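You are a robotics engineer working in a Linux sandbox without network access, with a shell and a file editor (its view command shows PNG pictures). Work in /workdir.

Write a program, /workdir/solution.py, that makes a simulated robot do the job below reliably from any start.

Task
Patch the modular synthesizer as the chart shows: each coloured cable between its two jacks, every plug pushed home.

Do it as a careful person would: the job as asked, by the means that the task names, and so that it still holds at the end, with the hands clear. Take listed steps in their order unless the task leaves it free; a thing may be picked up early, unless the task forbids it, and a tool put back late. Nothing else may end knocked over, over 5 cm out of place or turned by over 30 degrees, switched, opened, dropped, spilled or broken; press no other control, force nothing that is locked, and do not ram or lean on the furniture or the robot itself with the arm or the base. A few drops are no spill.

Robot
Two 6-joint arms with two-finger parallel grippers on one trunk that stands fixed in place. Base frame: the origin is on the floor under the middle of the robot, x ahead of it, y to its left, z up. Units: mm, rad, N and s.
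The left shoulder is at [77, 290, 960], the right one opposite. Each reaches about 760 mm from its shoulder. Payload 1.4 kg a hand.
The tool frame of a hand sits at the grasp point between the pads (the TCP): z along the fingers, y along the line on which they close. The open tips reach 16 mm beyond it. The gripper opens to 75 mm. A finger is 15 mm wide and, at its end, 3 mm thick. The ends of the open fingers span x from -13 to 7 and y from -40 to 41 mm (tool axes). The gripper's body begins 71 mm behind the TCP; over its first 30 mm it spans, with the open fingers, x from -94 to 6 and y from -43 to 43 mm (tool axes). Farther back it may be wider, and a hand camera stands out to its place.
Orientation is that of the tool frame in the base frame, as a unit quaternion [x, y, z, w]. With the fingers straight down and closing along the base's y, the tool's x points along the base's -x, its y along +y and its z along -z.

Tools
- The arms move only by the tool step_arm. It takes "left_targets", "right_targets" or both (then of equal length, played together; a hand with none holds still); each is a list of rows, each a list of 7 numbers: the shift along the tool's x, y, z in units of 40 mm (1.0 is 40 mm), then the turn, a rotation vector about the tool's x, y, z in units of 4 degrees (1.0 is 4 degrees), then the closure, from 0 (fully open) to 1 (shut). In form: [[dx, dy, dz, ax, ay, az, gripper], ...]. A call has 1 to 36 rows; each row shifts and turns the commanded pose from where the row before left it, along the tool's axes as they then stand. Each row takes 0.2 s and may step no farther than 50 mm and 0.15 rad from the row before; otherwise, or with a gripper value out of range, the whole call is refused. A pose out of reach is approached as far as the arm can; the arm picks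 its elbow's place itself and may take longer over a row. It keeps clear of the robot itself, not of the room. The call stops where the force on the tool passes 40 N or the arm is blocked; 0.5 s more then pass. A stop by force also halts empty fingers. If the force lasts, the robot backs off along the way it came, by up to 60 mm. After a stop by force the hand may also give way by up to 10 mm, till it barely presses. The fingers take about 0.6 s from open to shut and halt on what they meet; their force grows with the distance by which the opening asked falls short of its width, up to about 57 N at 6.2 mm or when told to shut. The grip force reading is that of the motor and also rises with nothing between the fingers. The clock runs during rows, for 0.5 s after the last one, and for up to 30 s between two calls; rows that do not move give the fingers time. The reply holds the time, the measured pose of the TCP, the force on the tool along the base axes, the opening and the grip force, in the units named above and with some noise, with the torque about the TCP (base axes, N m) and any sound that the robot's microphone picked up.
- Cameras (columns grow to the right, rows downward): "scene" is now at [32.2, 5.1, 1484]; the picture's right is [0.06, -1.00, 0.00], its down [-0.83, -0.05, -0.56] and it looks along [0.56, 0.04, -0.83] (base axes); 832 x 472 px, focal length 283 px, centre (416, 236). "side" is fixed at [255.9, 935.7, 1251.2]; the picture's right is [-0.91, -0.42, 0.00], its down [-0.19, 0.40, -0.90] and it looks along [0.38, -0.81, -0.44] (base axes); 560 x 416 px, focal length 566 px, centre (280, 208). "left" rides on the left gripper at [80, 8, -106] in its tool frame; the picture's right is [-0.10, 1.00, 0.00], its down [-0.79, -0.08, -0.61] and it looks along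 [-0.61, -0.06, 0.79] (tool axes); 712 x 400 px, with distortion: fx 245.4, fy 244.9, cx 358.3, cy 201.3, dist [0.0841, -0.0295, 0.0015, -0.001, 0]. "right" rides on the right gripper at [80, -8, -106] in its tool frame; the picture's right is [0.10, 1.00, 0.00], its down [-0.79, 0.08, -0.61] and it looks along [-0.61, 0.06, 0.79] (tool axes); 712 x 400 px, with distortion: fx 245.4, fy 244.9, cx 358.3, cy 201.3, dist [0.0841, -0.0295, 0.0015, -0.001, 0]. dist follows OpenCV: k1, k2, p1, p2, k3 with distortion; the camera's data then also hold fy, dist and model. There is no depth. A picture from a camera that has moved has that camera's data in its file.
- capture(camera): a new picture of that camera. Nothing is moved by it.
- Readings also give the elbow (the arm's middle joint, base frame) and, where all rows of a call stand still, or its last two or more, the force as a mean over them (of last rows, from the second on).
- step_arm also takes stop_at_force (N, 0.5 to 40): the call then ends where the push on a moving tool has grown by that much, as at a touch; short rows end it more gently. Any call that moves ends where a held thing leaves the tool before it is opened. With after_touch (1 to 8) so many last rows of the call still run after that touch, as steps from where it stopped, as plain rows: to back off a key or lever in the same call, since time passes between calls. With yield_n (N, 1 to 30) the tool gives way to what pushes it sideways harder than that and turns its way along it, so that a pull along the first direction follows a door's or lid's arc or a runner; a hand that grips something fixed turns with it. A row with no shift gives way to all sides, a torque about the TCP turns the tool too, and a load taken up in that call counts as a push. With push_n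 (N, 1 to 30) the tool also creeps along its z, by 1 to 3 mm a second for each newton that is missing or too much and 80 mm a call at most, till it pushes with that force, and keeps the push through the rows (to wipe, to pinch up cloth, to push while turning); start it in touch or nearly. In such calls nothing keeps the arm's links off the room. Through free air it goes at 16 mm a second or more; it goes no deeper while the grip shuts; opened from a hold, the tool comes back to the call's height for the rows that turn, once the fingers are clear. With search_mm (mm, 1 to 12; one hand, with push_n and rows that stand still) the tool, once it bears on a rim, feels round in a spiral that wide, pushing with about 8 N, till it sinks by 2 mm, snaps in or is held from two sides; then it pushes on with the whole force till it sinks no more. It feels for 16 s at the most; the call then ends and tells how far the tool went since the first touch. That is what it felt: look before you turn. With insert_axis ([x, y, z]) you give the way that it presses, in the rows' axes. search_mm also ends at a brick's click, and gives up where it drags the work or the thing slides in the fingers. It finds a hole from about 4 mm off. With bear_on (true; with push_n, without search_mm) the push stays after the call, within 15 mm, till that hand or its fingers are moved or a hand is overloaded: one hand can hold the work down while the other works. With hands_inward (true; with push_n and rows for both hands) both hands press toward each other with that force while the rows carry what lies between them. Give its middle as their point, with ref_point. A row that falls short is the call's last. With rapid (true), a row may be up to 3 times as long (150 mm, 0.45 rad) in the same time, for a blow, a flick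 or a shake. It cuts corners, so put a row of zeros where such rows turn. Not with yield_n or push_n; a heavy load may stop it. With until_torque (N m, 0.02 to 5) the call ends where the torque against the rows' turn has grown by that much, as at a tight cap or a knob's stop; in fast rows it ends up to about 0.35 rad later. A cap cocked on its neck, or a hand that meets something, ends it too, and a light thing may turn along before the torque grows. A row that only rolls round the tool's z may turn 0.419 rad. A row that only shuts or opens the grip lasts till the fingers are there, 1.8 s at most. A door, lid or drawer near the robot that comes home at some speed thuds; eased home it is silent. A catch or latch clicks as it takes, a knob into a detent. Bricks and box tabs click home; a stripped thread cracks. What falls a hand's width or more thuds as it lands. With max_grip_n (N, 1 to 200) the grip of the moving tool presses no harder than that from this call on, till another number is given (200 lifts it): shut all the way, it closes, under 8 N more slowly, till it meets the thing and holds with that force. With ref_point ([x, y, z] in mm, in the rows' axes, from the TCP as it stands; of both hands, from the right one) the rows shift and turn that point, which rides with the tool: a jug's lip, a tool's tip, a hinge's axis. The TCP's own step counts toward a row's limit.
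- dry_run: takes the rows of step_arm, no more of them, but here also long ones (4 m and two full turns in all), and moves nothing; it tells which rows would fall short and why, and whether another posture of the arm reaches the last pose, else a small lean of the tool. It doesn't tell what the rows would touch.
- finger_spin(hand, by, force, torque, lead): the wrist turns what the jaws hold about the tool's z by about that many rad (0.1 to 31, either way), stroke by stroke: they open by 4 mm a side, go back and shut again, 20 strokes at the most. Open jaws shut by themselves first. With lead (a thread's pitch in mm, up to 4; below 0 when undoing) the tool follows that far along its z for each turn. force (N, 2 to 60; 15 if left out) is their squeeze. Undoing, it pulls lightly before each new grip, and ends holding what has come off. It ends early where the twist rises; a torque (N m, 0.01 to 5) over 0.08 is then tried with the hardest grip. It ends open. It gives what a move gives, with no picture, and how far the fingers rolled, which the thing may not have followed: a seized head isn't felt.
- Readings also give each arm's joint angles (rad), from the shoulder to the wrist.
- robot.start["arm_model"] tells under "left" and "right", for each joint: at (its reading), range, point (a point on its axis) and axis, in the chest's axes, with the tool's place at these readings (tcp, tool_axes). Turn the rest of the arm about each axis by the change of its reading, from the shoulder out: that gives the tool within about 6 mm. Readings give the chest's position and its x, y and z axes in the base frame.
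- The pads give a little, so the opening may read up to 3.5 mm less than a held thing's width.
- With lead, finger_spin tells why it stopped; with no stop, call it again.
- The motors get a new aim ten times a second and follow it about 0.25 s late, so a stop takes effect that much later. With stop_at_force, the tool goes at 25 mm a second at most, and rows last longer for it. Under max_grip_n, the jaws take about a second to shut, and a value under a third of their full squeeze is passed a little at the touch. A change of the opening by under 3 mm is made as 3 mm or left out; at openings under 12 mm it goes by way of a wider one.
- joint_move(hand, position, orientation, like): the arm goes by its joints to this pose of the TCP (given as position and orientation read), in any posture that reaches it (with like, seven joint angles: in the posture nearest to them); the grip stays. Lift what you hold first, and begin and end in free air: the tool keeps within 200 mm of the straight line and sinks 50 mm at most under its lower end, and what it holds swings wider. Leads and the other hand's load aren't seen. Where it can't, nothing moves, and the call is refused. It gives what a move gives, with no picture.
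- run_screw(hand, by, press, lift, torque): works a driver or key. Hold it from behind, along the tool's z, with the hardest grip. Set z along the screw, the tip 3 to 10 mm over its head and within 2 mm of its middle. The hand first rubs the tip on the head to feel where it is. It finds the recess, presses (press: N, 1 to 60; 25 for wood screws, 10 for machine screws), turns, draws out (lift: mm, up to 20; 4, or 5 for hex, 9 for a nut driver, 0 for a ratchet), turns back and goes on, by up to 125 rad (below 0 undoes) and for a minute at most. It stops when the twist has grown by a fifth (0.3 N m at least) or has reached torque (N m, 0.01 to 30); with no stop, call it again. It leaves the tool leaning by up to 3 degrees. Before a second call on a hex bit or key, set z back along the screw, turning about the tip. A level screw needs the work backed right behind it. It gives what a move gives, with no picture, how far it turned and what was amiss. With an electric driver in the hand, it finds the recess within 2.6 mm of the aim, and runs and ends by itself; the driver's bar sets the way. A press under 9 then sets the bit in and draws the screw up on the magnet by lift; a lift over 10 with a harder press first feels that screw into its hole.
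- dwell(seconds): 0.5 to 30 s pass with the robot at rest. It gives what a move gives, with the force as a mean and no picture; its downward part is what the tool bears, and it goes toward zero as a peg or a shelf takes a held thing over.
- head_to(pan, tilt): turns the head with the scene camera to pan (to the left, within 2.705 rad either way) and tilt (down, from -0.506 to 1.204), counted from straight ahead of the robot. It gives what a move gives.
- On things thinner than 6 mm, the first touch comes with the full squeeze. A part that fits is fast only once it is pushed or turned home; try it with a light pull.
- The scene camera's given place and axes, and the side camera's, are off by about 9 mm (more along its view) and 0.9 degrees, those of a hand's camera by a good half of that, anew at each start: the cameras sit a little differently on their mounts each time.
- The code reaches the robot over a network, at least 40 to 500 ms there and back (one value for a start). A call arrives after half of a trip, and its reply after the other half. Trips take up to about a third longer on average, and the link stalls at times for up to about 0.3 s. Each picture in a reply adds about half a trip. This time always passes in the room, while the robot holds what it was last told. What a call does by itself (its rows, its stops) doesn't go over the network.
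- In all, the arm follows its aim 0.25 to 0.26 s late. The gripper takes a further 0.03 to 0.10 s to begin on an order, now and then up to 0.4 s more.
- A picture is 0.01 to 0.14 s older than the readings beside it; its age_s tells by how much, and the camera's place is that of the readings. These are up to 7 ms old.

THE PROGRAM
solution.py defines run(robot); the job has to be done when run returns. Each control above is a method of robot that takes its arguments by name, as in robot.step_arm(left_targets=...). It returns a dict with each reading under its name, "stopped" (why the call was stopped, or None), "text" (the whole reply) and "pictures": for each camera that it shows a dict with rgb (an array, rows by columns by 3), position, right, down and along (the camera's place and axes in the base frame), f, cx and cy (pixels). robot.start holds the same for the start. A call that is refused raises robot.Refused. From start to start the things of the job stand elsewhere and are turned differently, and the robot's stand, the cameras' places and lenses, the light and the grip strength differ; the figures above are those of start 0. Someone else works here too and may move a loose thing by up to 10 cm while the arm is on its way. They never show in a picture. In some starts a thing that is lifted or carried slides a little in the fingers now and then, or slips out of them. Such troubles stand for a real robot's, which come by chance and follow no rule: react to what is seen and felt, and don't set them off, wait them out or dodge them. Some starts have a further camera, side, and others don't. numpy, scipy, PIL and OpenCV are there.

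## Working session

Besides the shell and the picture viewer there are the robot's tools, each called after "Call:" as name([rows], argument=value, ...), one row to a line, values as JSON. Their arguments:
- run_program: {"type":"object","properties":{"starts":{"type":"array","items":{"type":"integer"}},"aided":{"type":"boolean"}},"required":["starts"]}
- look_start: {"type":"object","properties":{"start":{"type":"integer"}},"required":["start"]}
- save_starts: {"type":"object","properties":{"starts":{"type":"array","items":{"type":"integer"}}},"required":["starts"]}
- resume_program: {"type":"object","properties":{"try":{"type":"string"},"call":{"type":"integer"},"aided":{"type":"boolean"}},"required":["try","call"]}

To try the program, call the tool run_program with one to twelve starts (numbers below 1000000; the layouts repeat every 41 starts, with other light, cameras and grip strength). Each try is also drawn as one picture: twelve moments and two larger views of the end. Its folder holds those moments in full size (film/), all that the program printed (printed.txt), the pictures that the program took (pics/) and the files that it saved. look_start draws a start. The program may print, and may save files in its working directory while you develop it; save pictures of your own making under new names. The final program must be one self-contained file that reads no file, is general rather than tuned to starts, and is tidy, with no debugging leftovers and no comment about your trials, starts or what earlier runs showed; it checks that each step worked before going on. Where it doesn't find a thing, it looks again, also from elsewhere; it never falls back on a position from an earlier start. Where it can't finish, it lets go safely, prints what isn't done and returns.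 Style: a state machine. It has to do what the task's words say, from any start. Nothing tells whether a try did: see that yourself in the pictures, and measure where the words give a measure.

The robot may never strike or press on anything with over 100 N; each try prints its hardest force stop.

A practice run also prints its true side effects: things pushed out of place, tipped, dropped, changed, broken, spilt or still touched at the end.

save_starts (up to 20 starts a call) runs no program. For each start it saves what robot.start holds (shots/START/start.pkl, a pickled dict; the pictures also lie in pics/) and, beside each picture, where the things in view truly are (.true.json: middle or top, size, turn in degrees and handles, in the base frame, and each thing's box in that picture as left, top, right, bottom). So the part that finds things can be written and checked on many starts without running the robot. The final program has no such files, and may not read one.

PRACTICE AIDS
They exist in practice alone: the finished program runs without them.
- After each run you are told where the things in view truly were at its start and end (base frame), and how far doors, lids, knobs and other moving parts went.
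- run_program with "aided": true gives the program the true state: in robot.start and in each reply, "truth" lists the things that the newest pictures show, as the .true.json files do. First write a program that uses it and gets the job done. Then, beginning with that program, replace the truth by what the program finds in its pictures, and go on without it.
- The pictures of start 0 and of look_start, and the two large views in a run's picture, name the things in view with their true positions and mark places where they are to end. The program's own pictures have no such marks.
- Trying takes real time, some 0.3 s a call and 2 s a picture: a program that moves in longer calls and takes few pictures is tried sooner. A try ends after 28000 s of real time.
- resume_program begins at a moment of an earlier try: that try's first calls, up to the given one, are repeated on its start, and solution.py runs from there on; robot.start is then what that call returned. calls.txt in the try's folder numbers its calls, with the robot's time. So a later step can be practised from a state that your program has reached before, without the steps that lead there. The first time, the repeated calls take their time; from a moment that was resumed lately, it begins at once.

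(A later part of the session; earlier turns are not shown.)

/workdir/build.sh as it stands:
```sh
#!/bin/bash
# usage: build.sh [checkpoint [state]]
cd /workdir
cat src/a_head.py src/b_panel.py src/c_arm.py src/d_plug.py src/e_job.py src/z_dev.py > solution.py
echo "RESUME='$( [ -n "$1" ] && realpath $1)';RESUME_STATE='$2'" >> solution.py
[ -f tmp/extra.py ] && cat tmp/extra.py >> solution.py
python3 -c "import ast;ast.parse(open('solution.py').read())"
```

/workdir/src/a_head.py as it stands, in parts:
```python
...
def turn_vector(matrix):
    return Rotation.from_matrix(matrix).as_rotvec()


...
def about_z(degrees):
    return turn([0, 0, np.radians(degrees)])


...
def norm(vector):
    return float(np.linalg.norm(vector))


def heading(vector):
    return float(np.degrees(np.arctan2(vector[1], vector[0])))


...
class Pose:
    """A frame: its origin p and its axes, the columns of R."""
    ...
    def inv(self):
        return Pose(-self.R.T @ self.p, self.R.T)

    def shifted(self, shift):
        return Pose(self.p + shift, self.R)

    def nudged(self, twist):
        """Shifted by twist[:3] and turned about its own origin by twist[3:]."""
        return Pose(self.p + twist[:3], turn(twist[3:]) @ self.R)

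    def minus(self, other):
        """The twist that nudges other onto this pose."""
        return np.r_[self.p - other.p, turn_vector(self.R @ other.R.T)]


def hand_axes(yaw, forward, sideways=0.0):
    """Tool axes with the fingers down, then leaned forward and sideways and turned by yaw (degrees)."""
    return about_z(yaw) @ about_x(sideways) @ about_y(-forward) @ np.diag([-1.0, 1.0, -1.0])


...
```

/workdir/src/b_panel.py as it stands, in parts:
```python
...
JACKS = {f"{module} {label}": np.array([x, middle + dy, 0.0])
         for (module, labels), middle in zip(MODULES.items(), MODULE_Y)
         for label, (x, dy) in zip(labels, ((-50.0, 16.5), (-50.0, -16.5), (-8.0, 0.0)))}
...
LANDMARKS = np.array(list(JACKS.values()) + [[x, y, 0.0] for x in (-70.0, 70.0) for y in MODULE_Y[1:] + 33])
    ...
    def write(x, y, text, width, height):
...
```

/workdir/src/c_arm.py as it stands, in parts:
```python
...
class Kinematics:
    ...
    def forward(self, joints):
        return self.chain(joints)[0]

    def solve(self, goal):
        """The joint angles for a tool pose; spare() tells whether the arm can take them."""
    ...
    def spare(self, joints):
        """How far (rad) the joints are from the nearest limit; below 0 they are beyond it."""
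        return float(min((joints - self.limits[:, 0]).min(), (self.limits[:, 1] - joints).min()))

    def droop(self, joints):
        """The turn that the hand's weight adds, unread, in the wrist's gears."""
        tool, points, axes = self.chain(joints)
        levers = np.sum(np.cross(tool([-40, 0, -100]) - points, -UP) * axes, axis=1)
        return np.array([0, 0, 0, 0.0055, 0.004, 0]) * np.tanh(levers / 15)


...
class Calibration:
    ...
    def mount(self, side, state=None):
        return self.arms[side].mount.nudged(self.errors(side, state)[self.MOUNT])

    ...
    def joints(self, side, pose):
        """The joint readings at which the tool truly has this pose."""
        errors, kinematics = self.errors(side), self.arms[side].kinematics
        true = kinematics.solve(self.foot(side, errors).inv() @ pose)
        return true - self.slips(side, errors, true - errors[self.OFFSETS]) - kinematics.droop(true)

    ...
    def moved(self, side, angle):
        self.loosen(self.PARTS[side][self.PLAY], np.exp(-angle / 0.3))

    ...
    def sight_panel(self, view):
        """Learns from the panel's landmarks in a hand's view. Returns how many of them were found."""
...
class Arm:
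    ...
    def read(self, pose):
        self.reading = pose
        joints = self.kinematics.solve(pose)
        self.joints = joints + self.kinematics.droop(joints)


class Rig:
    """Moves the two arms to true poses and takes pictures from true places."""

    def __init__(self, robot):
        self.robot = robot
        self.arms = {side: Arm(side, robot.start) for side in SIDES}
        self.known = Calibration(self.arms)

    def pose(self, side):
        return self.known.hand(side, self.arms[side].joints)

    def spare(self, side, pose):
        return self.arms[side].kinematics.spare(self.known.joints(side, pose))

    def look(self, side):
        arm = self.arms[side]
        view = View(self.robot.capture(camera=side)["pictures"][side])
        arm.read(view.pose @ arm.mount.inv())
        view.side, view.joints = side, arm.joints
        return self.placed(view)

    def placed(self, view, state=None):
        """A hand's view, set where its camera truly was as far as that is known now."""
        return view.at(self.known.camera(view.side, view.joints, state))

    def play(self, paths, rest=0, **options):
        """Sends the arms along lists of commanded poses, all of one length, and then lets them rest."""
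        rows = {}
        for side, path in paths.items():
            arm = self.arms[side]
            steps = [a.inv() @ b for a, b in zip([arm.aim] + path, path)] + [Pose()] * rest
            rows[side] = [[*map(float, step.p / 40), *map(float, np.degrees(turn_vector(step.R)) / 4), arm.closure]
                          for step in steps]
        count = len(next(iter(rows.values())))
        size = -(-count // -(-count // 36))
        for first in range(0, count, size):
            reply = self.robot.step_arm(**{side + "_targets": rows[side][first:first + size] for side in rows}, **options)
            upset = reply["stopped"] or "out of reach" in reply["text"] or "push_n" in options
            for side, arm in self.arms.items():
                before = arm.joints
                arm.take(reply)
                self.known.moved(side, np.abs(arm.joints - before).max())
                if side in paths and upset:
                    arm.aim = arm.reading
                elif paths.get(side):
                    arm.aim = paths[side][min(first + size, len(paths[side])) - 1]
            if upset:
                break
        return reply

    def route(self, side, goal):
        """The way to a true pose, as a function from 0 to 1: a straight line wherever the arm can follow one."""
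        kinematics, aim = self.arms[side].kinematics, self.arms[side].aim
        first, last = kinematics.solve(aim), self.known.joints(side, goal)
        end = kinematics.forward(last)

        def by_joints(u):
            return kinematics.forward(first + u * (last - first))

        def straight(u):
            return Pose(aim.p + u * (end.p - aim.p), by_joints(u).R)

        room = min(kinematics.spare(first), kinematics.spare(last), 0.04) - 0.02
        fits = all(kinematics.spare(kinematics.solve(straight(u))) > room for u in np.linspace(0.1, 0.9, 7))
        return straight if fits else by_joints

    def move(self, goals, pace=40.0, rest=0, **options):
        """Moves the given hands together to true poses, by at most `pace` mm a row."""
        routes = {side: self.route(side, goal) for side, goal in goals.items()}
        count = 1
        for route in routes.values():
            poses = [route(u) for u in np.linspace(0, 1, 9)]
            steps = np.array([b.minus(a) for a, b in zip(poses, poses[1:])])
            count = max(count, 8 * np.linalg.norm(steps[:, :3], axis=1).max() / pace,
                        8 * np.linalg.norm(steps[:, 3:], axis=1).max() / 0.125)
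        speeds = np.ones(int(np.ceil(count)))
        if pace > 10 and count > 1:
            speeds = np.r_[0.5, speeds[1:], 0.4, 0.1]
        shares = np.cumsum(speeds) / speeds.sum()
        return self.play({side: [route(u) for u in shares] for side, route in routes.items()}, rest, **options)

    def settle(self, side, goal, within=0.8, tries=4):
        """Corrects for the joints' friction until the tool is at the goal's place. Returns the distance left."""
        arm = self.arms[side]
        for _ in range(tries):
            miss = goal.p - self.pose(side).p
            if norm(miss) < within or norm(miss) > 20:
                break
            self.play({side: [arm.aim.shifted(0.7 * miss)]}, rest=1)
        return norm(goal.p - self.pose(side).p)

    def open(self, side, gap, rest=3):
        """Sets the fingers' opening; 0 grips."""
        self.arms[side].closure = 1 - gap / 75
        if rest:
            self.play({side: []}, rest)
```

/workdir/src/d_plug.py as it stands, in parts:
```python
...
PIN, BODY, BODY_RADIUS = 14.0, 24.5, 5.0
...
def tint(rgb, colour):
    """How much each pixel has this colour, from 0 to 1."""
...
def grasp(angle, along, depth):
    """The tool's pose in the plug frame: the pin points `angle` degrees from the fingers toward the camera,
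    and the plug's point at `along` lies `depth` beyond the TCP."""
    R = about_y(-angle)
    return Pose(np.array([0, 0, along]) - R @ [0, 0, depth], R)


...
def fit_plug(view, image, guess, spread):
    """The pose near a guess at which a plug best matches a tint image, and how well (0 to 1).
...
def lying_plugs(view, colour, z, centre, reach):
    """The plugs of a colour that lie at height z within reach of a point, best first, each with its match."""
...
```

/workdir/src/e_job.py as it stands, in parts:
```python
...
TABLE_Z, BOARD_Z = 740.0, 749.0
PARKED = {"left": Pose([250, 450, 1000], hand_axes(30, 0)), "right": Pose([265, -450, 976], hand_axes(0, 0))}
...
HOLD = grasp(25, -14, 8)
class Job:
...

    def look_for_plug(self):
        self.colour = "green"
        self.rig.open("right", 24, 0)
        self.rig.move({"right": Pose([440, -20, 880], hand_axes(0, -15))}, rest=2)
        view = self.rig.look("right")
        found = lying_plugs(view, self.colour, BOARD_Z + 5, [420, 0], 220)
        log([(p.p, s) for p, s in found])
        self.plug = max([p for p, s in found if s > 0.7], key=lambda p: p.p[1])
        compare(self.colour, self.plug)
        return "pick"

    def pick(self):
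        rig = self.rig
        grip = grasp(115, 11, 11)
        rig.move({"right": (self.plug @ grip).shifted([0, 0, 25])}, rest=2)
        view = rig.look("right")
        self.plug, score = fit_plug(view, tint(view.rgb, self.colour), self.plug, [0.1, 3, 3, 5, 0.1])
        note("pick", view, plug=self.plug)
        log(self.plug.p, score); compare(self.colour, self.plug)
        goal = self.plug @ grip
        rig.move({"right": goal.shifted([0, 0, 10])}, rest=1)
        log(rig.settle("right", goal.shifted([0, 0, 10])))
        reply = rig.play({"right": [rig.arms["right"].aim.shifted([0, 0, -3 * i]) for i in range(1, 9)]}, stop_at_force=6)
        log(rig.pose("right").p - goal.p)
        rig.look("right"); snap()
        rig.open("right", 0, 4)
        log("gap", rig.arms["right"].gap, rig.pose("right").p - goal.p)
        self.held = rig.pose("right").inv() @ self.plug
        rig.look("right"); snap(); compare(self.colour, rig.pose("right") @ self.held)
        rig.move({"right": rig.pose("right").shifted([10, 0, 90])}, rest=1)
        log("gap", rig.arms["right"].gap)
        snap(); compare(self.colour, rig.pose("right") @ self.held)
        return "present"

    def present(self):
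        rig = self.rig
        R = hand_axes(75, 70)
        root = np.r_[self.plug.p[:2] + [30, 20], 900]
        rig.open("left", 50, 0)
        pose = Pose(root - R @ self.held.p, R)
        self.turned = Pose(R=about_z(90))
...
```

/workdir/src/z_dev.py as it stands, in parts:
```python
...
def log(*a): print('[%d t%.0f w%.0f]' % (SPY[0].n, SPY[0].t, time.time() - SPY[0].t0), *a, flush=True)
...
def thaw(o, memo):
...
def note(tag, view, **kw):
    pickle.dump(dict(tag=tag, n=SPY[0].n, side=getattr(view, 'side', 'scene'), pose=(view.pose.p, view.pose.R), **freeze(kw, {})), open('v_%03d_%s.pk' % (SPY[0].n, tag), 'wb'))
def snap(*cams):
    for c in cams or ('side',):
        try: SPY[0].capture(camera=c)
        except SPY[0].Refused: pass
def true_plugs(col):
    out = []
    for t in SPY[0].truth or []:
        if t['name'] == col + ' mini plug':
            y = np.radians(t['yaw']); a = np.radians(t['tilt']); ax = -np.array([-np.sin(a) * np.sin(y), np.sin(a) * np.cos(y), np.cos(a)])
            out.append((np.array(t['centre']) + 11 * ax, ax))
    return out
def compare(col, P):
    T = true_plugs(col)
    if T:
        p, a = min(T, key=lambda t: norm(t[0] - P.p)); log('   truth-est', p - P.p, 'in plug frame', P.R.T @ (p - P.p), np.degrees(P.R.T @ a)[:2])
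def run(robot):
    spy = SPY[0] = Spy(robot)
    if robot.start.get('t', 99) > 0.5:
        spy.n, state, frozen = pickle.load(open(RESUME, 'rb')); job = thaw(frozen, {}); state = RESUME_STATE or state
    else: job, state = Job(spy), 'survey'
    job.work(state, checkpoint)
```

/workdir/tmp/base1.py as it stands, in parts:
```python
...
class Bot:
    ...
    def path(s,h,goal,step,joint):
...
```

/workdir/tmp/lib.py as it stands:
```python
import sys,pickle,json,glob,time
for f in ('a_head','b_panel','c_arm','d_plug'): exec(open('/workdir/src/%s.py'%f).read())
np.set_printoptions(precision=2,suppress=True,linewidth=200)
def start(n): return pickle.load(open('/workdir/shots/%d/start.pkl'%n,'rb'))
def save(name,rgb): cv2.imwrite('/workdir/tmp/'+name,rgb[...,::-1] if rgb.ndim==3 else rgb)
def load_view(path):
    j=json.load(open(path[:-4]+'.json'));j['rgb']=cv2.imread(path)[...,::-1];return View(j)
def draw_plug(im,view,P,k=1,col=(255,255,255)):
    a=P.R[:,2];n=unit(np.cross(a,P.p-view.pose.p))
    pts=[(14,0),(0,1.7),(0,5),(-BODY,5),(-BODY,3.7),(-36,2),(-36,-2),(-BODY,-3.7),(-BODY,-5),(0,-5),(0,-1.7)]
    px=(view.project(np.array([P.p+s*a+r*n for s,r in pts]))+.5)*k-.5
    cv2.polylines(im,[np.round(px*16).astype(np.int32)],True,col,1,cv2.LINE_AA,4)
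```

View /workdir/tmp/a.png

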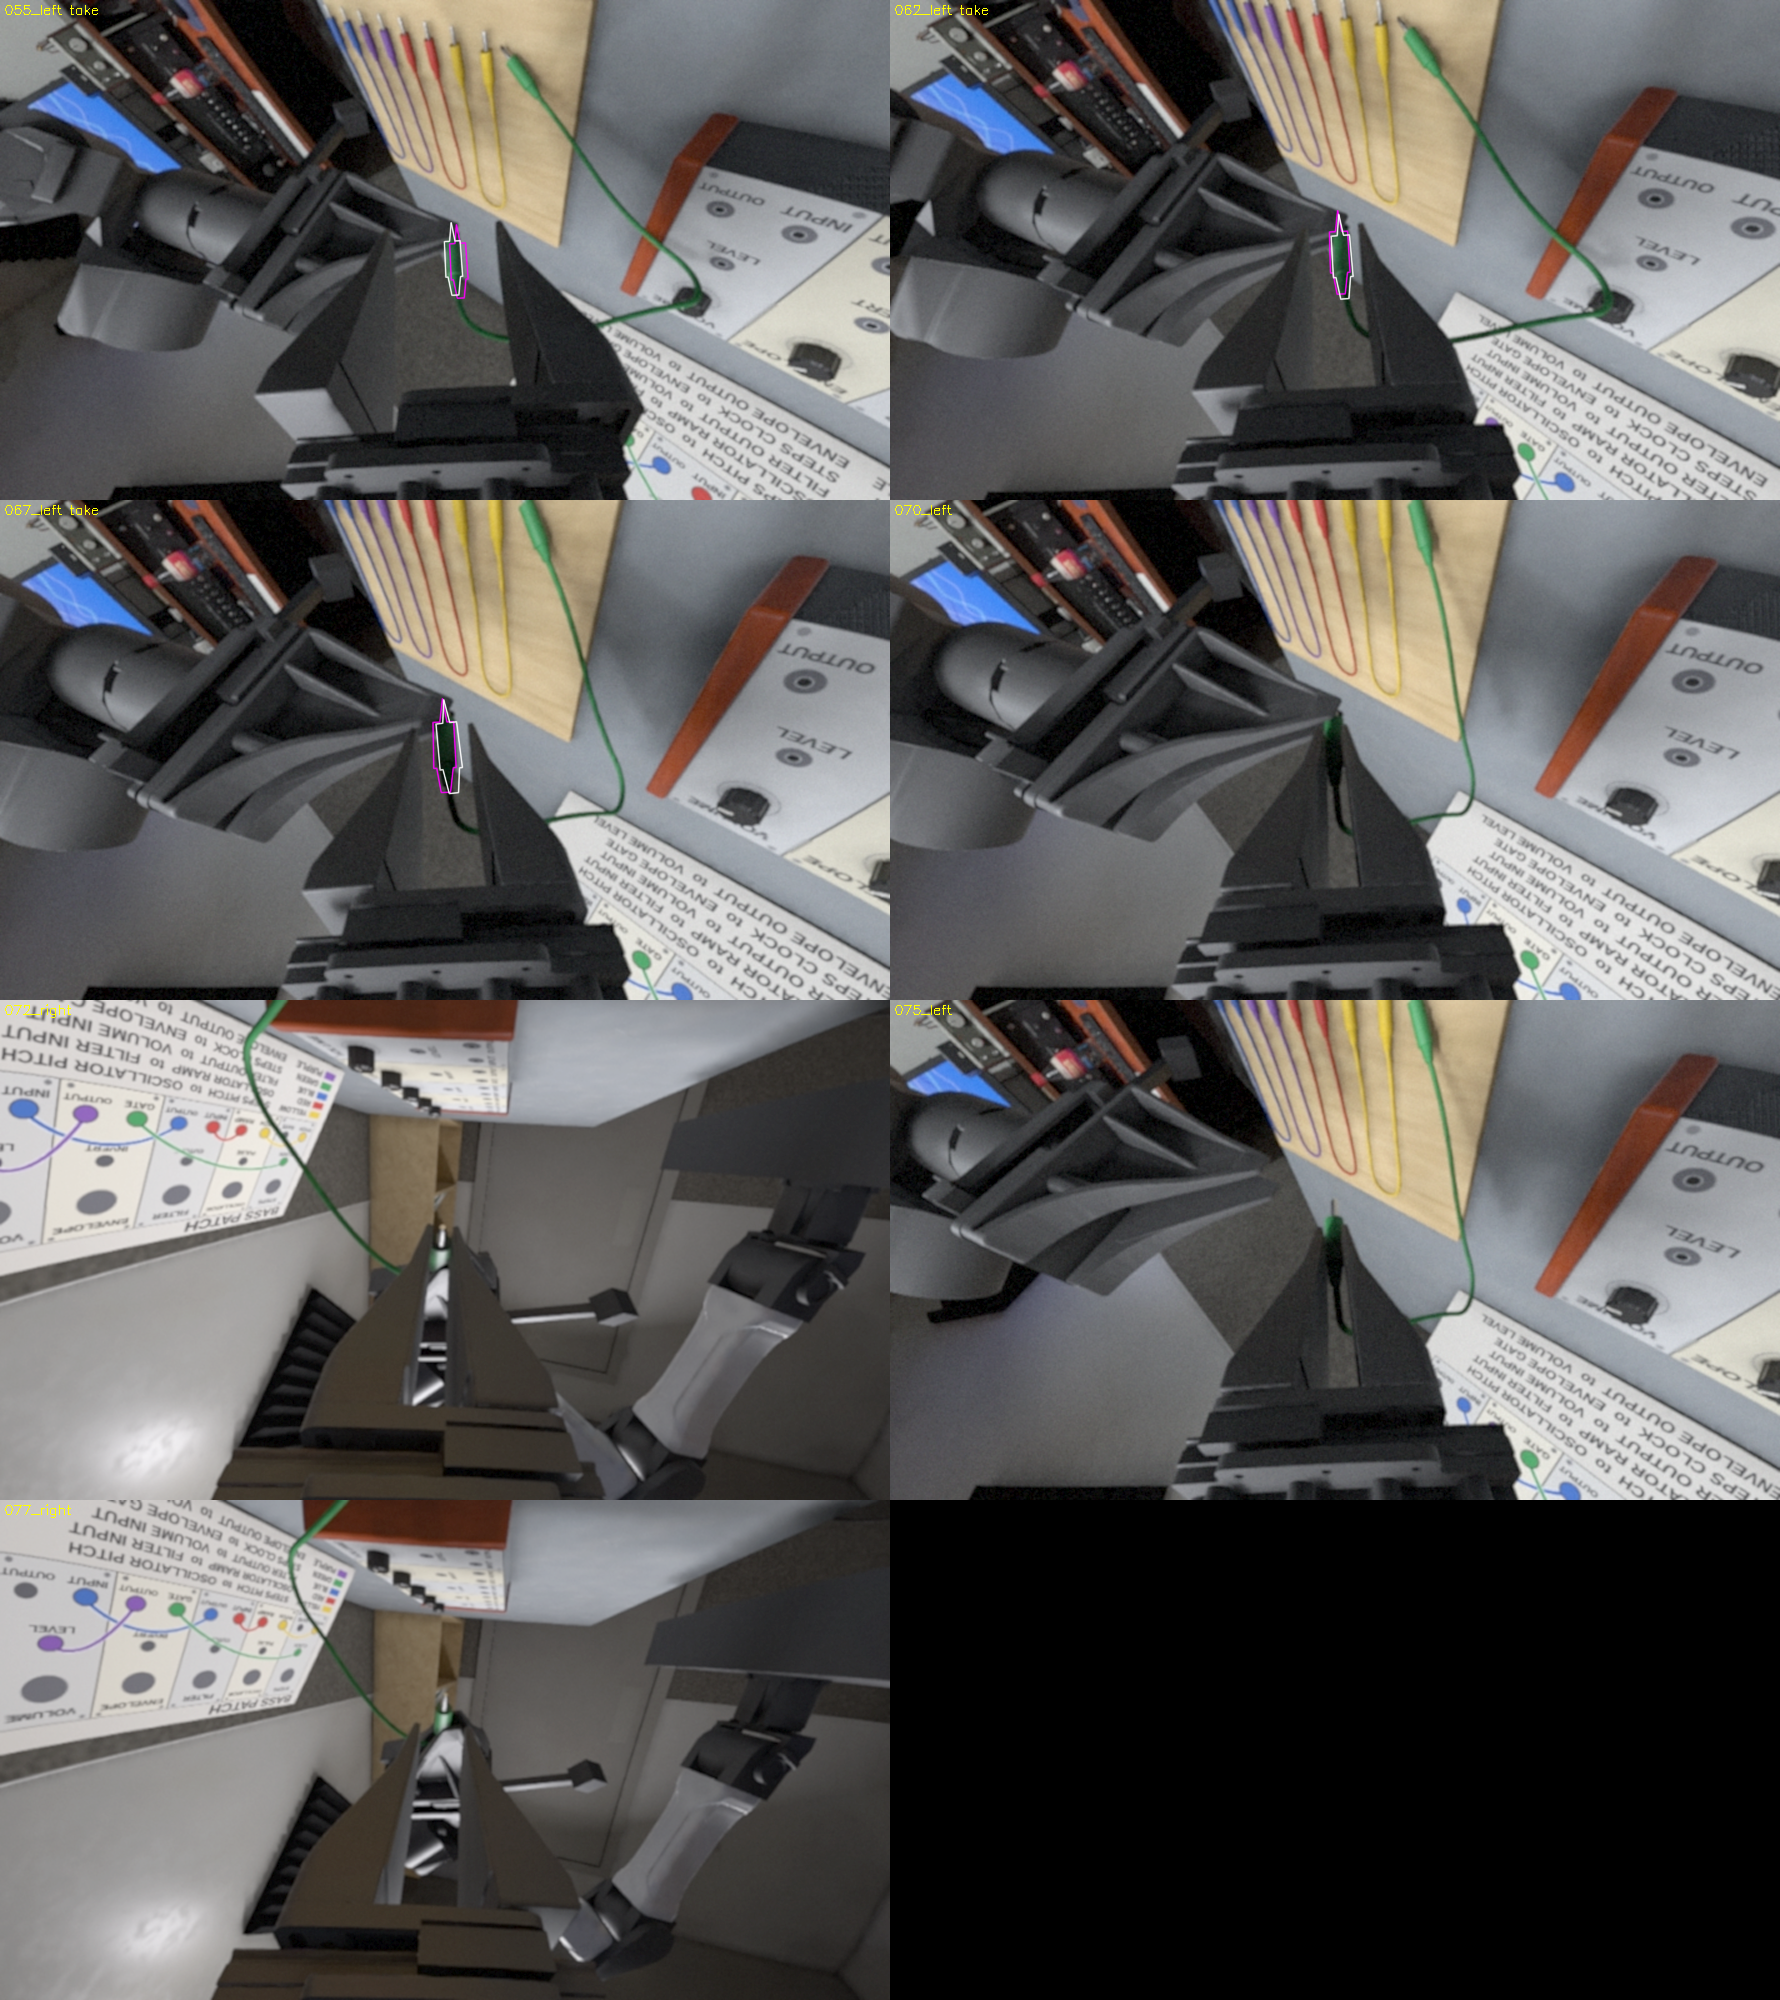

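```bash
cd /workdir; python3 - <<'E'
s=open('src/e_job.py').read()
s=s[:s.index("    def look_for_plug(self):")]
s+='''    def look_for_plug(self):
        self.colour, self.jacks = "green", ["ENVELOPE GATE", "STEPS CLOCK"]
        self.carried = None
        self.rig.open("right", 18, 0)
        self.rig.move({"right": Pose([440, -20, 880], hand_axes(0, -15))}, rest=2)
        view = self.rig.look("right")
        found = lying_plugs(view, self.colour, BOARD_Z + 5, [420, 0], 220)
        log([(p.p, s) for p, s in found])
        self.plug, self.other = sorted([p for p, s in found if s > 0.7], key=lambda p: -p.p[1])[:2]
        compare(self.colour, self.plug)
        return "pick"

    def pick(self):
        rig = self.rig
        rig.open("right", 18, 0)
        rig.move({"right": self.plug @ grasp(80, -45, 16).shifted([50, 0, 0])}, rest=2)
        view = rig.look("right")
        found = lying_plugs(view, self.colour, BOARD_Z + 5, self.plug.p, 60)
        self.plug, score = found[0]
        note("pick", view, plug=self.plug)
        log(self.plug.p, score); compare(self.colour, self.plug)
        goal = self.plug @ grasp(115, 9.5, 11.5)
        rig.move({"right": goal.shifted([0, 0, 14])}, rest=1)
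        log(rig.settle("right", goal.shifted([0, 0, 10]), 1.2))
        reply = rig.play({"right": [rig.arms["right"].aim.shifted([0, 0, -3 * i]) for i in range(1, 9)]}, stop_at_force=6)
        log(rig.pose("right").p - goal.p, rig.pose("right")([6, 0, 16]))
        rig.open("right", 0, 4)
        log("gap", rig.arms["right"].gap, rig.pose("right").p - goal.p)
        self.held = rig.pose("right").inv() @ self.plug
        self.held.p[1] = 0
        rig.look("right"); compare(self.colour, rig.pose("right") @ self.held)
        rig.move({"right": rig.pose("right").shifted([10, 0, 70])}, rest=1)
        log("gap", rig.arms["right"].gap)
        snap(); compare(self.colour, rig.pose("right") @ self.held)
        return "carry" if self.carried else "present"

    def present(self):
        rig = self.rig
        R = hand_axes(75, 60)
        root = np.r_[self.plug.p[:2] + [40, 0], 860] if len(self.jacks) == 2 and not self.carried else np.array([400, 150, 900])
        rig.open("left", 50, 0)
        pose = Pose(root - R @ self.held.p, R)
        self.turned = Pose(R=about_z(90))
        plug = pose @ self.held
        rig.move({"right": pose, "left": plug @ self.turned @ Pose([70, 0, -70]) @ HOLD})
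        log("gap", rig.arms["right"].gap)
        rig.move({"left": plug @ self.turned @ Pose([35, 0, -12]) @ HOLD}, rest=2)
        return "take"

    def take(self):
        rig = self.rig
        view = rig.look("left")
        self.known.sight_panel(view)
        view = rig.placed(view)
        guess = rig.pose("right") @ self.held
        plug, score = fit_plug(view, tint(view.rgb, self.colour), guess, [4, 0.3, 4, 0.5, 12])
        note("take", view, plug=plug, guess=guess)
        e = guess.inv() @ plug
        log(score, e.p, np.degrees(turn_vector(e.R)))
        snap(); compare(self.colour, plug)
        rig.open("left", 22, 0)
        goal = plug @ self.turned @ HOLD
        rig.move({"left": goal}, pace=10, rest=2)
        log(rig.settle("left", goal))
        self.carried = rig.pose("left").inv() @ plug @ self.turned
        self.carried.p[1] = 0
        rig.open("left", 0, 4)
        log("gaps", rig.arms["left"].gap, rig.arms["right"].gap, rig.arms["left"].force, rig.arms["right"].force)
        rig.open("right", 18, 3)
        rig.move({"right": rig.pose("right") @ Pose([10, 0, -50])}, rest=1)
        log("gaps", rig.arms["left"].gap, rig.arms["right"].gap)
        view = rig.look("left")
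        guess = rig.pose("left") @ self.carried
        plug, score = fit_plug(view, tint(view.rgb, self.colour), guess, [0.3, 1, 3, 2, 0.3])
        note("held", view, plug=plug, guess=guess)
        e = guess.inv() @ plug
        log(score, e.p, np.degrees(turn_vector(e.R)))
        snap("side", "right"); compare(self.colour, guess)
        if len(self.jacks) == 1:
            return "carry"
        rig.move({"left": Pose(self.other.p + [40, 170, 130], hand_axes(0, 25))})
        self.plug = self.other
        return "pick"

    def carry(self):
        rig = self.rig
        panel = self.known.panel()
        self.jack = self.jacks.pop(0)
        jack = panel(JACKS[self.jack])
        yaw = heading(panel.R[:, 0])
        self.upright = hand_axes(yaw, 0)
        goals = {"left": Pose(jack + [0, 0, 100], self.upright) @ self.carried.inv()}
        goals["right"] = Pose([400, 100, 920], hand_axes(75, 60))
        rig.move(goals)
        snap("side", "scene")
        return "aim"

    def over(self, height):
        return Pose(self.known.panel()(JACKS[self.jack]) + [0, 0, PIN + height], self.upright) @ self.carried.inv()

    def aim(self):
        rig = self.rig
        for height in (30, 4):
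            rig.move({"left": self.over(height)}, pace=20, rest=2)
            log(rig.settle("left", self.over(height)))
            before = self.known.panel().inv() @ rig.pose("left")
            view = rig.look("left")
            found = self.known.sight_panel(view)
            view = rig.placed(view)
            e = (self.known.panel().inv() @ rig.pose("left")).minus(before)
            guess = rig.pose("left") @ self.carried
            plug, score = fit_plug(view, tint(view.rgb, self.colour), guess, [0.3, 1, 3, 2, 0.3])
            note("aim", view, plug=plug, guess=guess, points=self.known.panel()(LANDMARKS))
            d = guess.inv() @ plug
            log(found, e[:3], np.degrees(e[3:]), score, d.p, np.degrees(turn_vector(d.R)))
            snap(); compare(self.colour, guess)
        log(rig.settle("left", self.over(3), 0.5))
        return "push"

    def push(self):
        rig = self.rig
        def show():
            p = self.known.panel().inv() @ rig.pose("left") @ self.carried
            log("root", p.p - JACKS[self.jack], "axis", p.R[:, 2], rig.arms["left"].force, rig.arms["left"].gap)
        show()
        axis = [float(v) for v in self.carried.R[:, 2]]
        rig.play({"left": []}, 10, push_n=20, search_mm=4, insert_axis=axis)
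        show()
        view = rig.look("left"); snap(); compare(self.colour, rig.pose("left") @ self.carried)
        note("pushed", view, guess=rig.pose("left") @ self.carried)
        rig.open("left", 20, 4)
        view = rig.look("left"); snap(); log(true_plugs(self.colour))
        rig.move({"left": rig.pose("left").shifted([-30, 0, 70])}, pace=20, rest=1)
        view = rig.look("left"); snap("side", "scene"); log(true_plugs(self.colour))
        return "present" if self.jacks else "stop"

    def stop(self):
        self.rig.move(PARKED)
        snap("side", "scene")
        return None
'''
open('src/e_job.py','w').write(s)
E
./build.sh
```

```text
(no output)
```

Call:
run_program(starts=[3], aided=true)

```text
start 3: the program ran to its end; ended at 276 s after 147 calls; force stops 0; side effects: none; picture: runs/015_start3/film.png
truly, at the start (base frame, mm): yellow synth cable middle [476.0, -87.0, 751.0]; yellow mini plug middle [367.0, -61.0, 754.0], turned -94.0 degrees; yellow mini plug middle [364.0, -97.0, 754.0], turned -94.0 degrees; red synth cable middle [471.0, -157.0, 751.0]; red mini plug middle [361.0, -131.0, 754.0], turned -94.0 degrees; red mini plug middle [359.0, -167.0, 754.0], turned -94.0 degrees; blue synth cable middle [461.0, -297.0, 751.0]; blue mini plug middle [351.0, -271.0, 754.0], turned -94.0 degrees; blue mini plug middle [349.0, -307.0, 754.0], turned -94.0 degrees; green synth cable middle [481.0, -18.0, 751.0]; green mini plug middle [372.0, 8.0, 754.0], turned -94.0 degrees; green mini plug middle [369.0, -27.0, 754.0], turned -94.0 degrees; purple synth cable middle [466.0, -227.0, 751.0]; purple mini plug middle [356.0, -201.0, 754.0], turned -94.0 degrees; purple mini plug middle [354.0, -237.0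, 754.0], turned -94.0 degrees; modular gain knob middle [499.0, 143.0, 796.0], turned to 218.0 degrees (shut 0.0, open 270.0)
truly, at the end (base frame, mm): yellow synth cable middle [476.0, -87.0, 751.0]; yellow mini plug middle [367.0, -61.0, 754.0], turned -94.0 degrees; yellow mini plug middle [364.0, -97.0, 754.0], turned -94.0 degrees; red synth cable middle [471.0, -157.0, 751.0]; red mini plug middle [361.0, -131.0, 754.0], turned -94.0 degrees; red mini plug middle [359.0, -167.0, 754.0], turned -94.0 degrees; blue synth cable middle [461.0, -297.0, 751.0]; blue mini plug middle [351.0, -271.0, 754.0], turned -94.0 degrees; blue mini plug middle [349.0, -307.0, 754.0], turned -94.0 degrees; green synth cable middle [481.0, -18.0, 751.0]; green mini plug middle [372.0, 8.0, 754.0], turned -94.0 degrees; green mini plug middle [369.0, -27.0, 754.0], turned -94.0 degrees; purple synth cable middle [466.0, -227.0, 751.0]; purple mini plug middle [356.0, -201.0, 754.0], turned -94.0 degrees; purple mini plug middle [354.0, -237.0, 754.0], turned -94.0 degrees; modular tempo knob middle [509.0, 407.0, 796.0], turned to 70.0 degrees (shut 0.0, open 270.0)
truly, parts that move: modular gain knob turns from 0 (shut) to 270 (open) degrees: 218 at the start, 218 to 218 on the way, 218 at the end; modular tempo knob turns from 0 (shut) to 270 (open) degrees: 70 at the start, 70 to 70 on the way, 70 at the end; modular decay knob turns from 0 (shut) to 270 (open) degrees: 181 at the start, 181 to 181 on the way, 181 at the end; modular cutoff knob turns from 0 (shut) to 270 (open) degrees: 144 at the start, 144 to 144 on the way, 144 at the end; modular tune knob turns from 0 (shut) to 270 (open) degrees: 107 at the start, 107 to 107 on the way, 107 at the end
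89707698651775, 0.9031461199057208]} ['the left tool went since the first touch: [0.5, -0.2, 0.0]']
[91 t192 w68] root [-1.88 -0.77 -2.84] axis [ 0.02  0.01 -1.  ] [-2.2  1.4  4.2] 0.0
[93 t192 w69]    truth-est [ -53.46 -221.48  -30.85] in plug frame [  48.25 -223.02   28.3 ] [57.23  2.52]
[96 t195 w71] [(array([361.03,   8.77, 754.  ]), array([-1.  ,  0.07, -0.  ])), (array([358.03, -26.23, 754.  ]), array([-1.  ,  0.07, -0.  ]))]
[100 t198 w73] [(array([361.03,   8.77, 754.  ]), array([-1.  ,  0.07, -0.  ])), (array([358.03, -26.23, 754.  ]), array([-1.  ,  0.07, -0.  ]))]
[100 t198 w73] ===== present
[101 t203 w73] gap 0.0
[102 t205 w74] ===== take
[103 t205 w75] 0.0 [ 0.01  0.   -0.03] [ 0.   -0.23  0.  ]
[104 t205 w75]    truth-est [ -19.72 -132.47 -150.39] in plug frame [-39.   -29.92 195.29] [-0.21 56.11]
[107 t211 w76] 0.2652626703134557
[108 t213 w77] gaps 0.0 0.0 [-2.4  0.   0.4] [-0.9 -0.8  1. ]
[110 t216 w77] gaps 0.0 18.1
[111 t216 w78] 0.0 [ 0.01  0.01 -0.02] [ 0.02 -0.01  0.  ]
[113 t216 w79]    truth-est [ -20.83 -132.08 -150.81] in plug frame [-28.28  39.34 195.65] [56.13  0.13]
[113 t216 w79] ===== carry
[116 t221 w80] ===== aim
[121 t229 w82] 0.8499183714533047
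[122 t229 w82] 16 [-0.22 -0.53 -0.72] [-0.13  0.16  0.04] 0.0 [ 0.01  0.01 -0.02] [ 0.02 -0.01  0.  ]
[123 t229 w83]    truth-est [-103.82 -401.55  -76.72] in plug frame [  87.1  -403.76   85.43] [57.27  1.75]
[128 t238 w84] 1.4212547708209724
[129 t238 w85] 12 [-0.94  1.28 -0.11] [0.12 0.07 0.29] 0.0 [ 0.01  0.01 -0.02] [ 0.02 -0.01  0.  ]
[130 t238 w86]    truth-est [-102.99 -402.95  -50.46] in plug frame [  87.71 -405.86   55.72] [57.26  1.94]
[134 t244 w87] 0.6655259383527664
[134 t244 w87] ===== push
[134 t244 w87] root [-0.57 -0.72 17.23] axis [-0.01 -0.01 -1.  ] [ 0.   0.3 -1. ] 0.0
   #135 step_arm {'push_n': 20, 'search_mm': 4, 'insert_axis': [0.41072472267102567, 0.0009662670582603324, 0.911758887269426]} ['the left tool went since the first touch: [0.3, -0.1, 0.0]']
[135 t263 w94] root [-4.14 -1.14 -4.83] axis [-0.03 -0.01 -1.  ] [-1.9  0.4 10.7] 0.0
[137 t263 w95]    truth-est [ -99.82 -401.23  -28.79] in plug frame [  84.56 -404.25   34.87] [57.23  1.99]
[140 t266 w96] [(array([361.03,   8.77, 754.  ]), array([-1.  ,  0.07, -0.  ])), (array([358.03, -26.23, 754.  ]), array([-1.  ,  0.07, -0.  ]))]
[144 t269 w98] [(array([361.03,   8.77, 754.  ]), array([-1.  ,  0.07, -0.  ])), (array([358.03, -26.23, 754.  ]), array([-1.  ,  0.07, -0.  ]))]
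[144 t269 w98] ===== stop
```

```bash
cd /workdir; sed -n '18,42p' runs/015_start3/printed.txt | cut -c1-220; python3 tmp/show.py 15 38 49 2 1.25 left,right
```

```text
[33 t81 w32] right [297.26 130.74 976.69] 21 [ 0.08 -1.08  0.31] [-0.07 -0.14  0.18]
[35 t87 w34] right [340.03 -13.99 905.34] 14 [-0.33  0.63  1.41] [ 0.12 -0.06  0.18]
[36 t91 w35] [468.25 278.49 788.  ] -2.1391651170862573
[36 t91 w35] [468.11 278.55 788.  ] -2.1126148940989213
[36 t91 w35] ===== look_for_plug
   #37 step_arm {} ['right hand out of reach, approached as far as the arm can: row 5 (row 5: joint 4 at its end (1 is at the shoulder); short by 5.0 mm and 0.017 rad)']
[38 t94 w37] [(array([360.15,  13.38, 754.  ]), 0.9998305439949036), (array([357.86, -23.33, 754.  ]), 0.9998214840888977), (array([497.15, -40.51, 754.  ]), 0.3623974025249481)]
[38 t94 w37]    truth-est [ 0.88 -4.61 -0.  ] in plug frame [-0.   -4.53 -1.25] [-0.   -0.66]
[38 t94 w37] ===== pick
[40 t97 w39] [359.64 -23.3  754.  ] 0.9999382495880127
[40 t97 w39]    truth-est [-1.61 -2.94 -0.  ] in plug frame [-0.   -3.03  1.42] [-0.    0.29]
[41 t100 w39] 36.90290798641616
[42 t103 w40] [-30.8  -14.99   6.29] [314.1  -38.2  753.65]
[43 t104 w40] gap 0.0 [-30.27 -14.52   5.42]
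[44 t104 w41]    truth-est [-0.59 13.59 -0.82] in plug frame [-0.8  13.53  1.44] [-0.1   0.39]
[45 t107 w41] gap 0.0
[46 t107 w43]    truth-est [ 10.35  25.28 -82.18] in plug frame [-79.77  30.2  -14.96] [-4.55  0.03]
[46 t107 w43] ===== present
[47 t112 w44] gap 0.0
[48 t114 w44] ===== take
[49 t114 w45] 0.0 [ 0.01  0.   -0.03] [ 0.   -0.23  0.  ]
[50 t114 w45]    truth-est [ -22.09    7.42 -115.31] in plug frame [-95.14   8.01  68.73] [ 0.29 55.87]
[55 t122 w47] 1.223889821370489
[56 t124 w47] gaps 0.0 0.0 [-1.2  0.1 -0.7] [-0.9 -0.4  0.5]
[58 t128 w48] gaps 0.0 18.1
4 (1000, 1780, 3)
```

View /workdir/tmp/a.png

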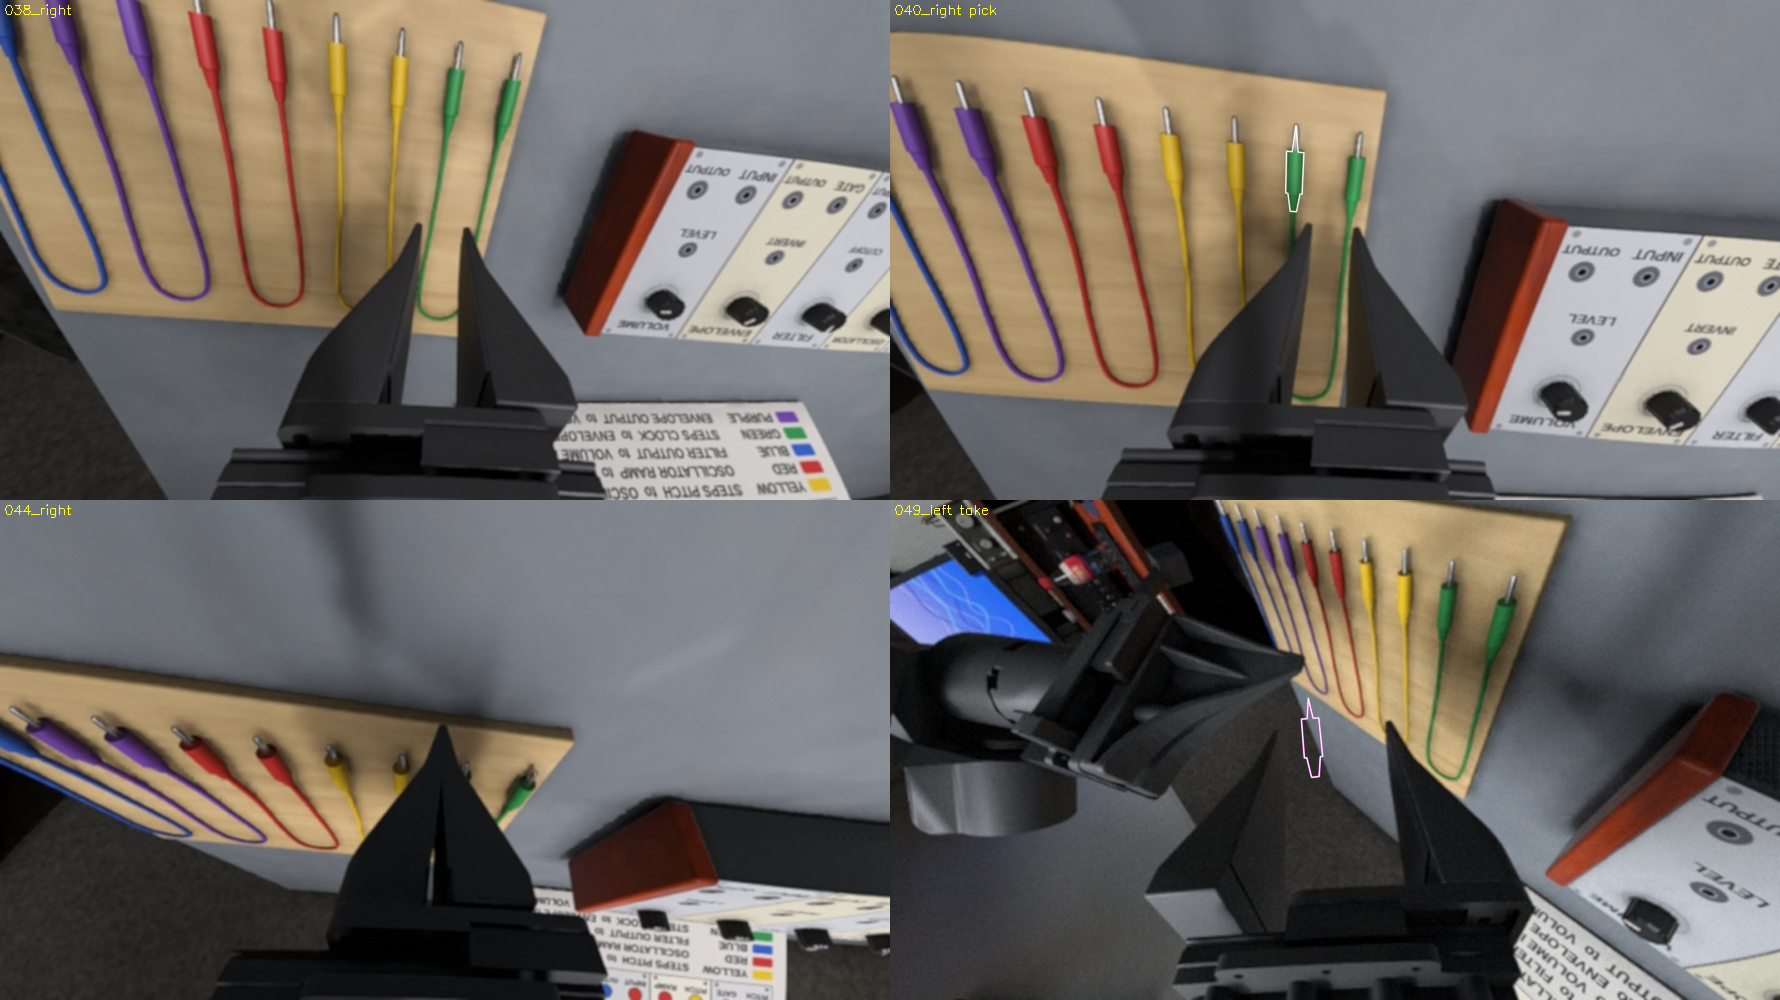

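```bash
cd /workdir; cat >> tmp/lib.py <<'E'
def load_ck(path):
    g=globals()
    if 'Job' not in g: exec(open('/workdir/src/e_job.py').read(),g)
    if 'thaw' not in g: exec(open('/workdir/src/z_dev.py').read(),g)
    return thaw(pickle.load(open(glob.glob(path)[0],'rb'))[2],{})
E
cat > tmp/t16.py <<'E'
exec(open('/workdir/tmp/lib.py').read())
for n in ('036','038','046','048'):
    j=load_ck('runs/015_start3/ck_%s*'%n);a=j.rig.arms['right'];print(n,a.reading.minus(a.aim),a.reading.p,a.joints)
j=load_ck('runs/015_start3/ck_038*');a=j.rig.arms['right']
g=j.plug @ grasp(80, -45, 16).shifted([50, 0, 0]);cmd=a.kinematics.forward(j.known.joints('right',g));print(j.rig.spare('right',g))
v=load_view('runs/015_start3/p_040_right.png');print((v.pose@a.mount.inv()).minus(cmd))
j=load_ck('runs/015_start3/ck_036*');a=j.rig.arms['right'];g=Pose([440, -20, 880], hand_axes(0, -15));print(j.rig.spare('right',g),j.known.joints('right',g),a.kinematics.forward(j.known.joints('right',g)).p)
E
python3 tmp/t16.py; grep -n "reach" runs/015_start3/printed.txt | cut -c1-300; sed -n 35,43p runs/015_start3/calls.txt
```

```text
036 [-0.12  3.41  0.61  0.02 -0.01 -0.02] [349.1 -90.4 951.8] [0.56 0.4  1.45 1.21 1.56 0.49]
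038 [ 0.85  0.91  1.15  0.   -0.    0.  ] [424.05 -23.19 867.25] [0.56 1.07 0.68 1.43 1.45 0.46]
046 [-19.42 -11.02  13.18  -0.05   0.08  -0.  ] [302.7 -32.3 860.2] [0.87 0.38 1.84 0.76 1.83 0.82]
048 [-20.48 -11.24  10.78  -0.05   0.1   -0.  ] [370.  -66.7 866.1] [ 0.4   0.19  2.4  -0.24  0.83 -0.64]
0.12370346600614246
[-15.52  -8.5    5.79  -0.03   0.06   0.02]
-0.5510881163224695 [ 0.56  1.42 -0.01  1.89  1.43  0.46] [407.96 -30.78 870.26]
23:   #37 step_arm {} ['right hand out of reach, approached as far as the arm can: row 5 (row 5: joint 4 at its end (1 is at the shoulder); short by 5.0 mm and 0.017 rad)']
35 87.8 s capture
36 91.4 s step_arm
37 93.5 s step_arm
38 93.8 s capture
39 96.7 s step_arm
40 97.0 s capture
41 100.2 s step_arm
42 102.6 s step_arm
43 104.5 s step_arm
```

```bash
cd /workdir; python3 - <<'E'
s=open('src/c_arm.py').read()
old=s[s.index("    def play(self, paths"):s.index("    def route(self")]
new='''    def play(self, paths, rest=0, **options):
        """Sends the arms along lists of commanded poses, all of one length, and then lets them rest."""
        paths = {side: [self.arms[side].aim, *path] for side, path in paths.items()}
        paths = {side: path + path[-1:] * rest for side, path in paths.items()}
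        count = len(next(iter(paths.values()))) - 1
        size = -(-count // -(-count // 36))
        for first in range(0, count, size):
            parts = {side: path[first:first + size + 1] for side, path in paths.items()}
            reply = self.robot.step_arm(**{side + "_targets": self.arms[side].rows(part) for side, part in parts.items()},
                                        **options)
            for side, arm in self.arms.items():
                before = arm.joints
                arm.take(reply)
                self.known.moved(side, np.abs(arm.joints - before).max())
                if side in parts:
                    arm.aim = arm.nearest(parts[side]) if reply["stopped"] else parts[side][-1]
            if reply["stopped"]:
                break
        return reply

'''
s=s.replace(old,new)
s=s.replace('''        self.joints = joints + self.kinematics.droop(joints)
''','''        self.joints = joints + self.kinematics.droop(joints)

    def rows(self, path):
        steps = [a.inv() @ b for a, b in zip(path, path[1:])]
        return [[*map(float, step.p / 40), *map(float, np.degrees(turn_vector(step.R)) / 4), self.closure] for step in steps]

    def nearest(self, path):
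        """The pose on a commanded path that is nearest to the reading."""
        poses = [a.nudged(b.minus(a) * u) for a, b in zip(path, path[1:]) for u in np.linspace(0, 1, 11)]
        return min(poses, key=lambda pose: norm(pose.minus(self.reading) * [1, 1, 1, 50, 50, 50]))

    def resync(self):
        """After a move through free air: draws the record of the commanded pose toward where the arm came to rest."""
        miss = self.reading.minus(self.aim)
        self.aim = self.aim.nudged(miss * (0.9 if norm(miss[:3]) > 10 or norm(miss[3:]) > 0.08 else 0.2))
''')
s=s.replace('''        first, last = kinematics.solve(aim), self.known.joints(side, goal)
''','''        first, last = kinematics.solve(aim), np.clip(self.known.joints(side, goal), *(kinematics.limits + [0.02, -0.02]).T)
''')
s=s.replace('''        return self.play({side: [route(u) for u in shares] for side, route in routes.items()}, rest, **options)
''','''        reply = self.play({side: [route(u) for u in shares] for side, route in routes.items()}, rest, **options)
        if rest and not reply["stopped"]:
            for side in goals:
                self.arms[side].resync()
        return reply
''')
old=s[s.index("    def settle(self"):s.index("    def open(self")]
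new='''    def settle(self, side, goal, within=0.8, tries=4):
        """Corrects for the joints' friction until the tool is at the goal's place. Returns the distance left."""
        arm = self.arms[side]
        for _ in range(tries):
            miss = goal.minus(self.pose(side))
            if norm(miss[:3]) < within or norm(miss[:3]) > 40:
                break
            twist = 0.7 * miss[3:] * min(1.0, 0.15 / norm(miss[3:])) * (norm(miss[3:]) > 0.03)
            self.play({side: [arm.aim.nudged(np.r_[0.7 * miss[:3], twist])]}, rest=1)
        return norm(goal.p - self.pose(side).p)

'''
s=s.replace(old,new)
open('src/c_arm.py','w').write(s)
s=open('src/e_job.py').read()
s=s.replace("Pose([440, -20, 880], hand_axes(0, -15))","Pose([400, -20, 860], hand_axes(0, 0))")
s=s.replace("self.plug, score = found[0]","self.plug, score = min([f for f in found if f[1] > 0.6], key=lambda f: norm(f[0].p - self.plug.p))")
s=s.replace("""        self.held = rig.pose("right").inv() @ self.plug
""","""        assert rig.arms["right"].gap > 0.5
        self.held = rig.pose("right").inv() @ self.plug
""")
s=s.replace("""insert_axis=axis)
""","""insert_axis=axis)
        rig.arms["left"].aim = rig.arms["left"].reading
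""")
open('src/e_job.py','w').write(s)
s=open('src/z_dev.py').read()
s=s.replace("def run(robot):","""_play = Rig.play
def play(self, paths, rest=0, **kw):
    r = _play(self, paths, rest, **kw)
    if VERBOSE: log('     lag', *[(h[0], np.round(e[:3], 1).tolist(), np.round(np.degrees(e[3:]), 1).tolist(), self.arms[h].force.tolist()) for h in paths for e in [self.arms[h].reading.minus(self.arms[h].aim)]])
    return r
Rig.play = play
VERBOSE = True
def run(robot):""")
open('src/z_dev.py','w').write(s)
E
./build.sh runs/015_start3/ck_036*
```

```text
(no output)
```

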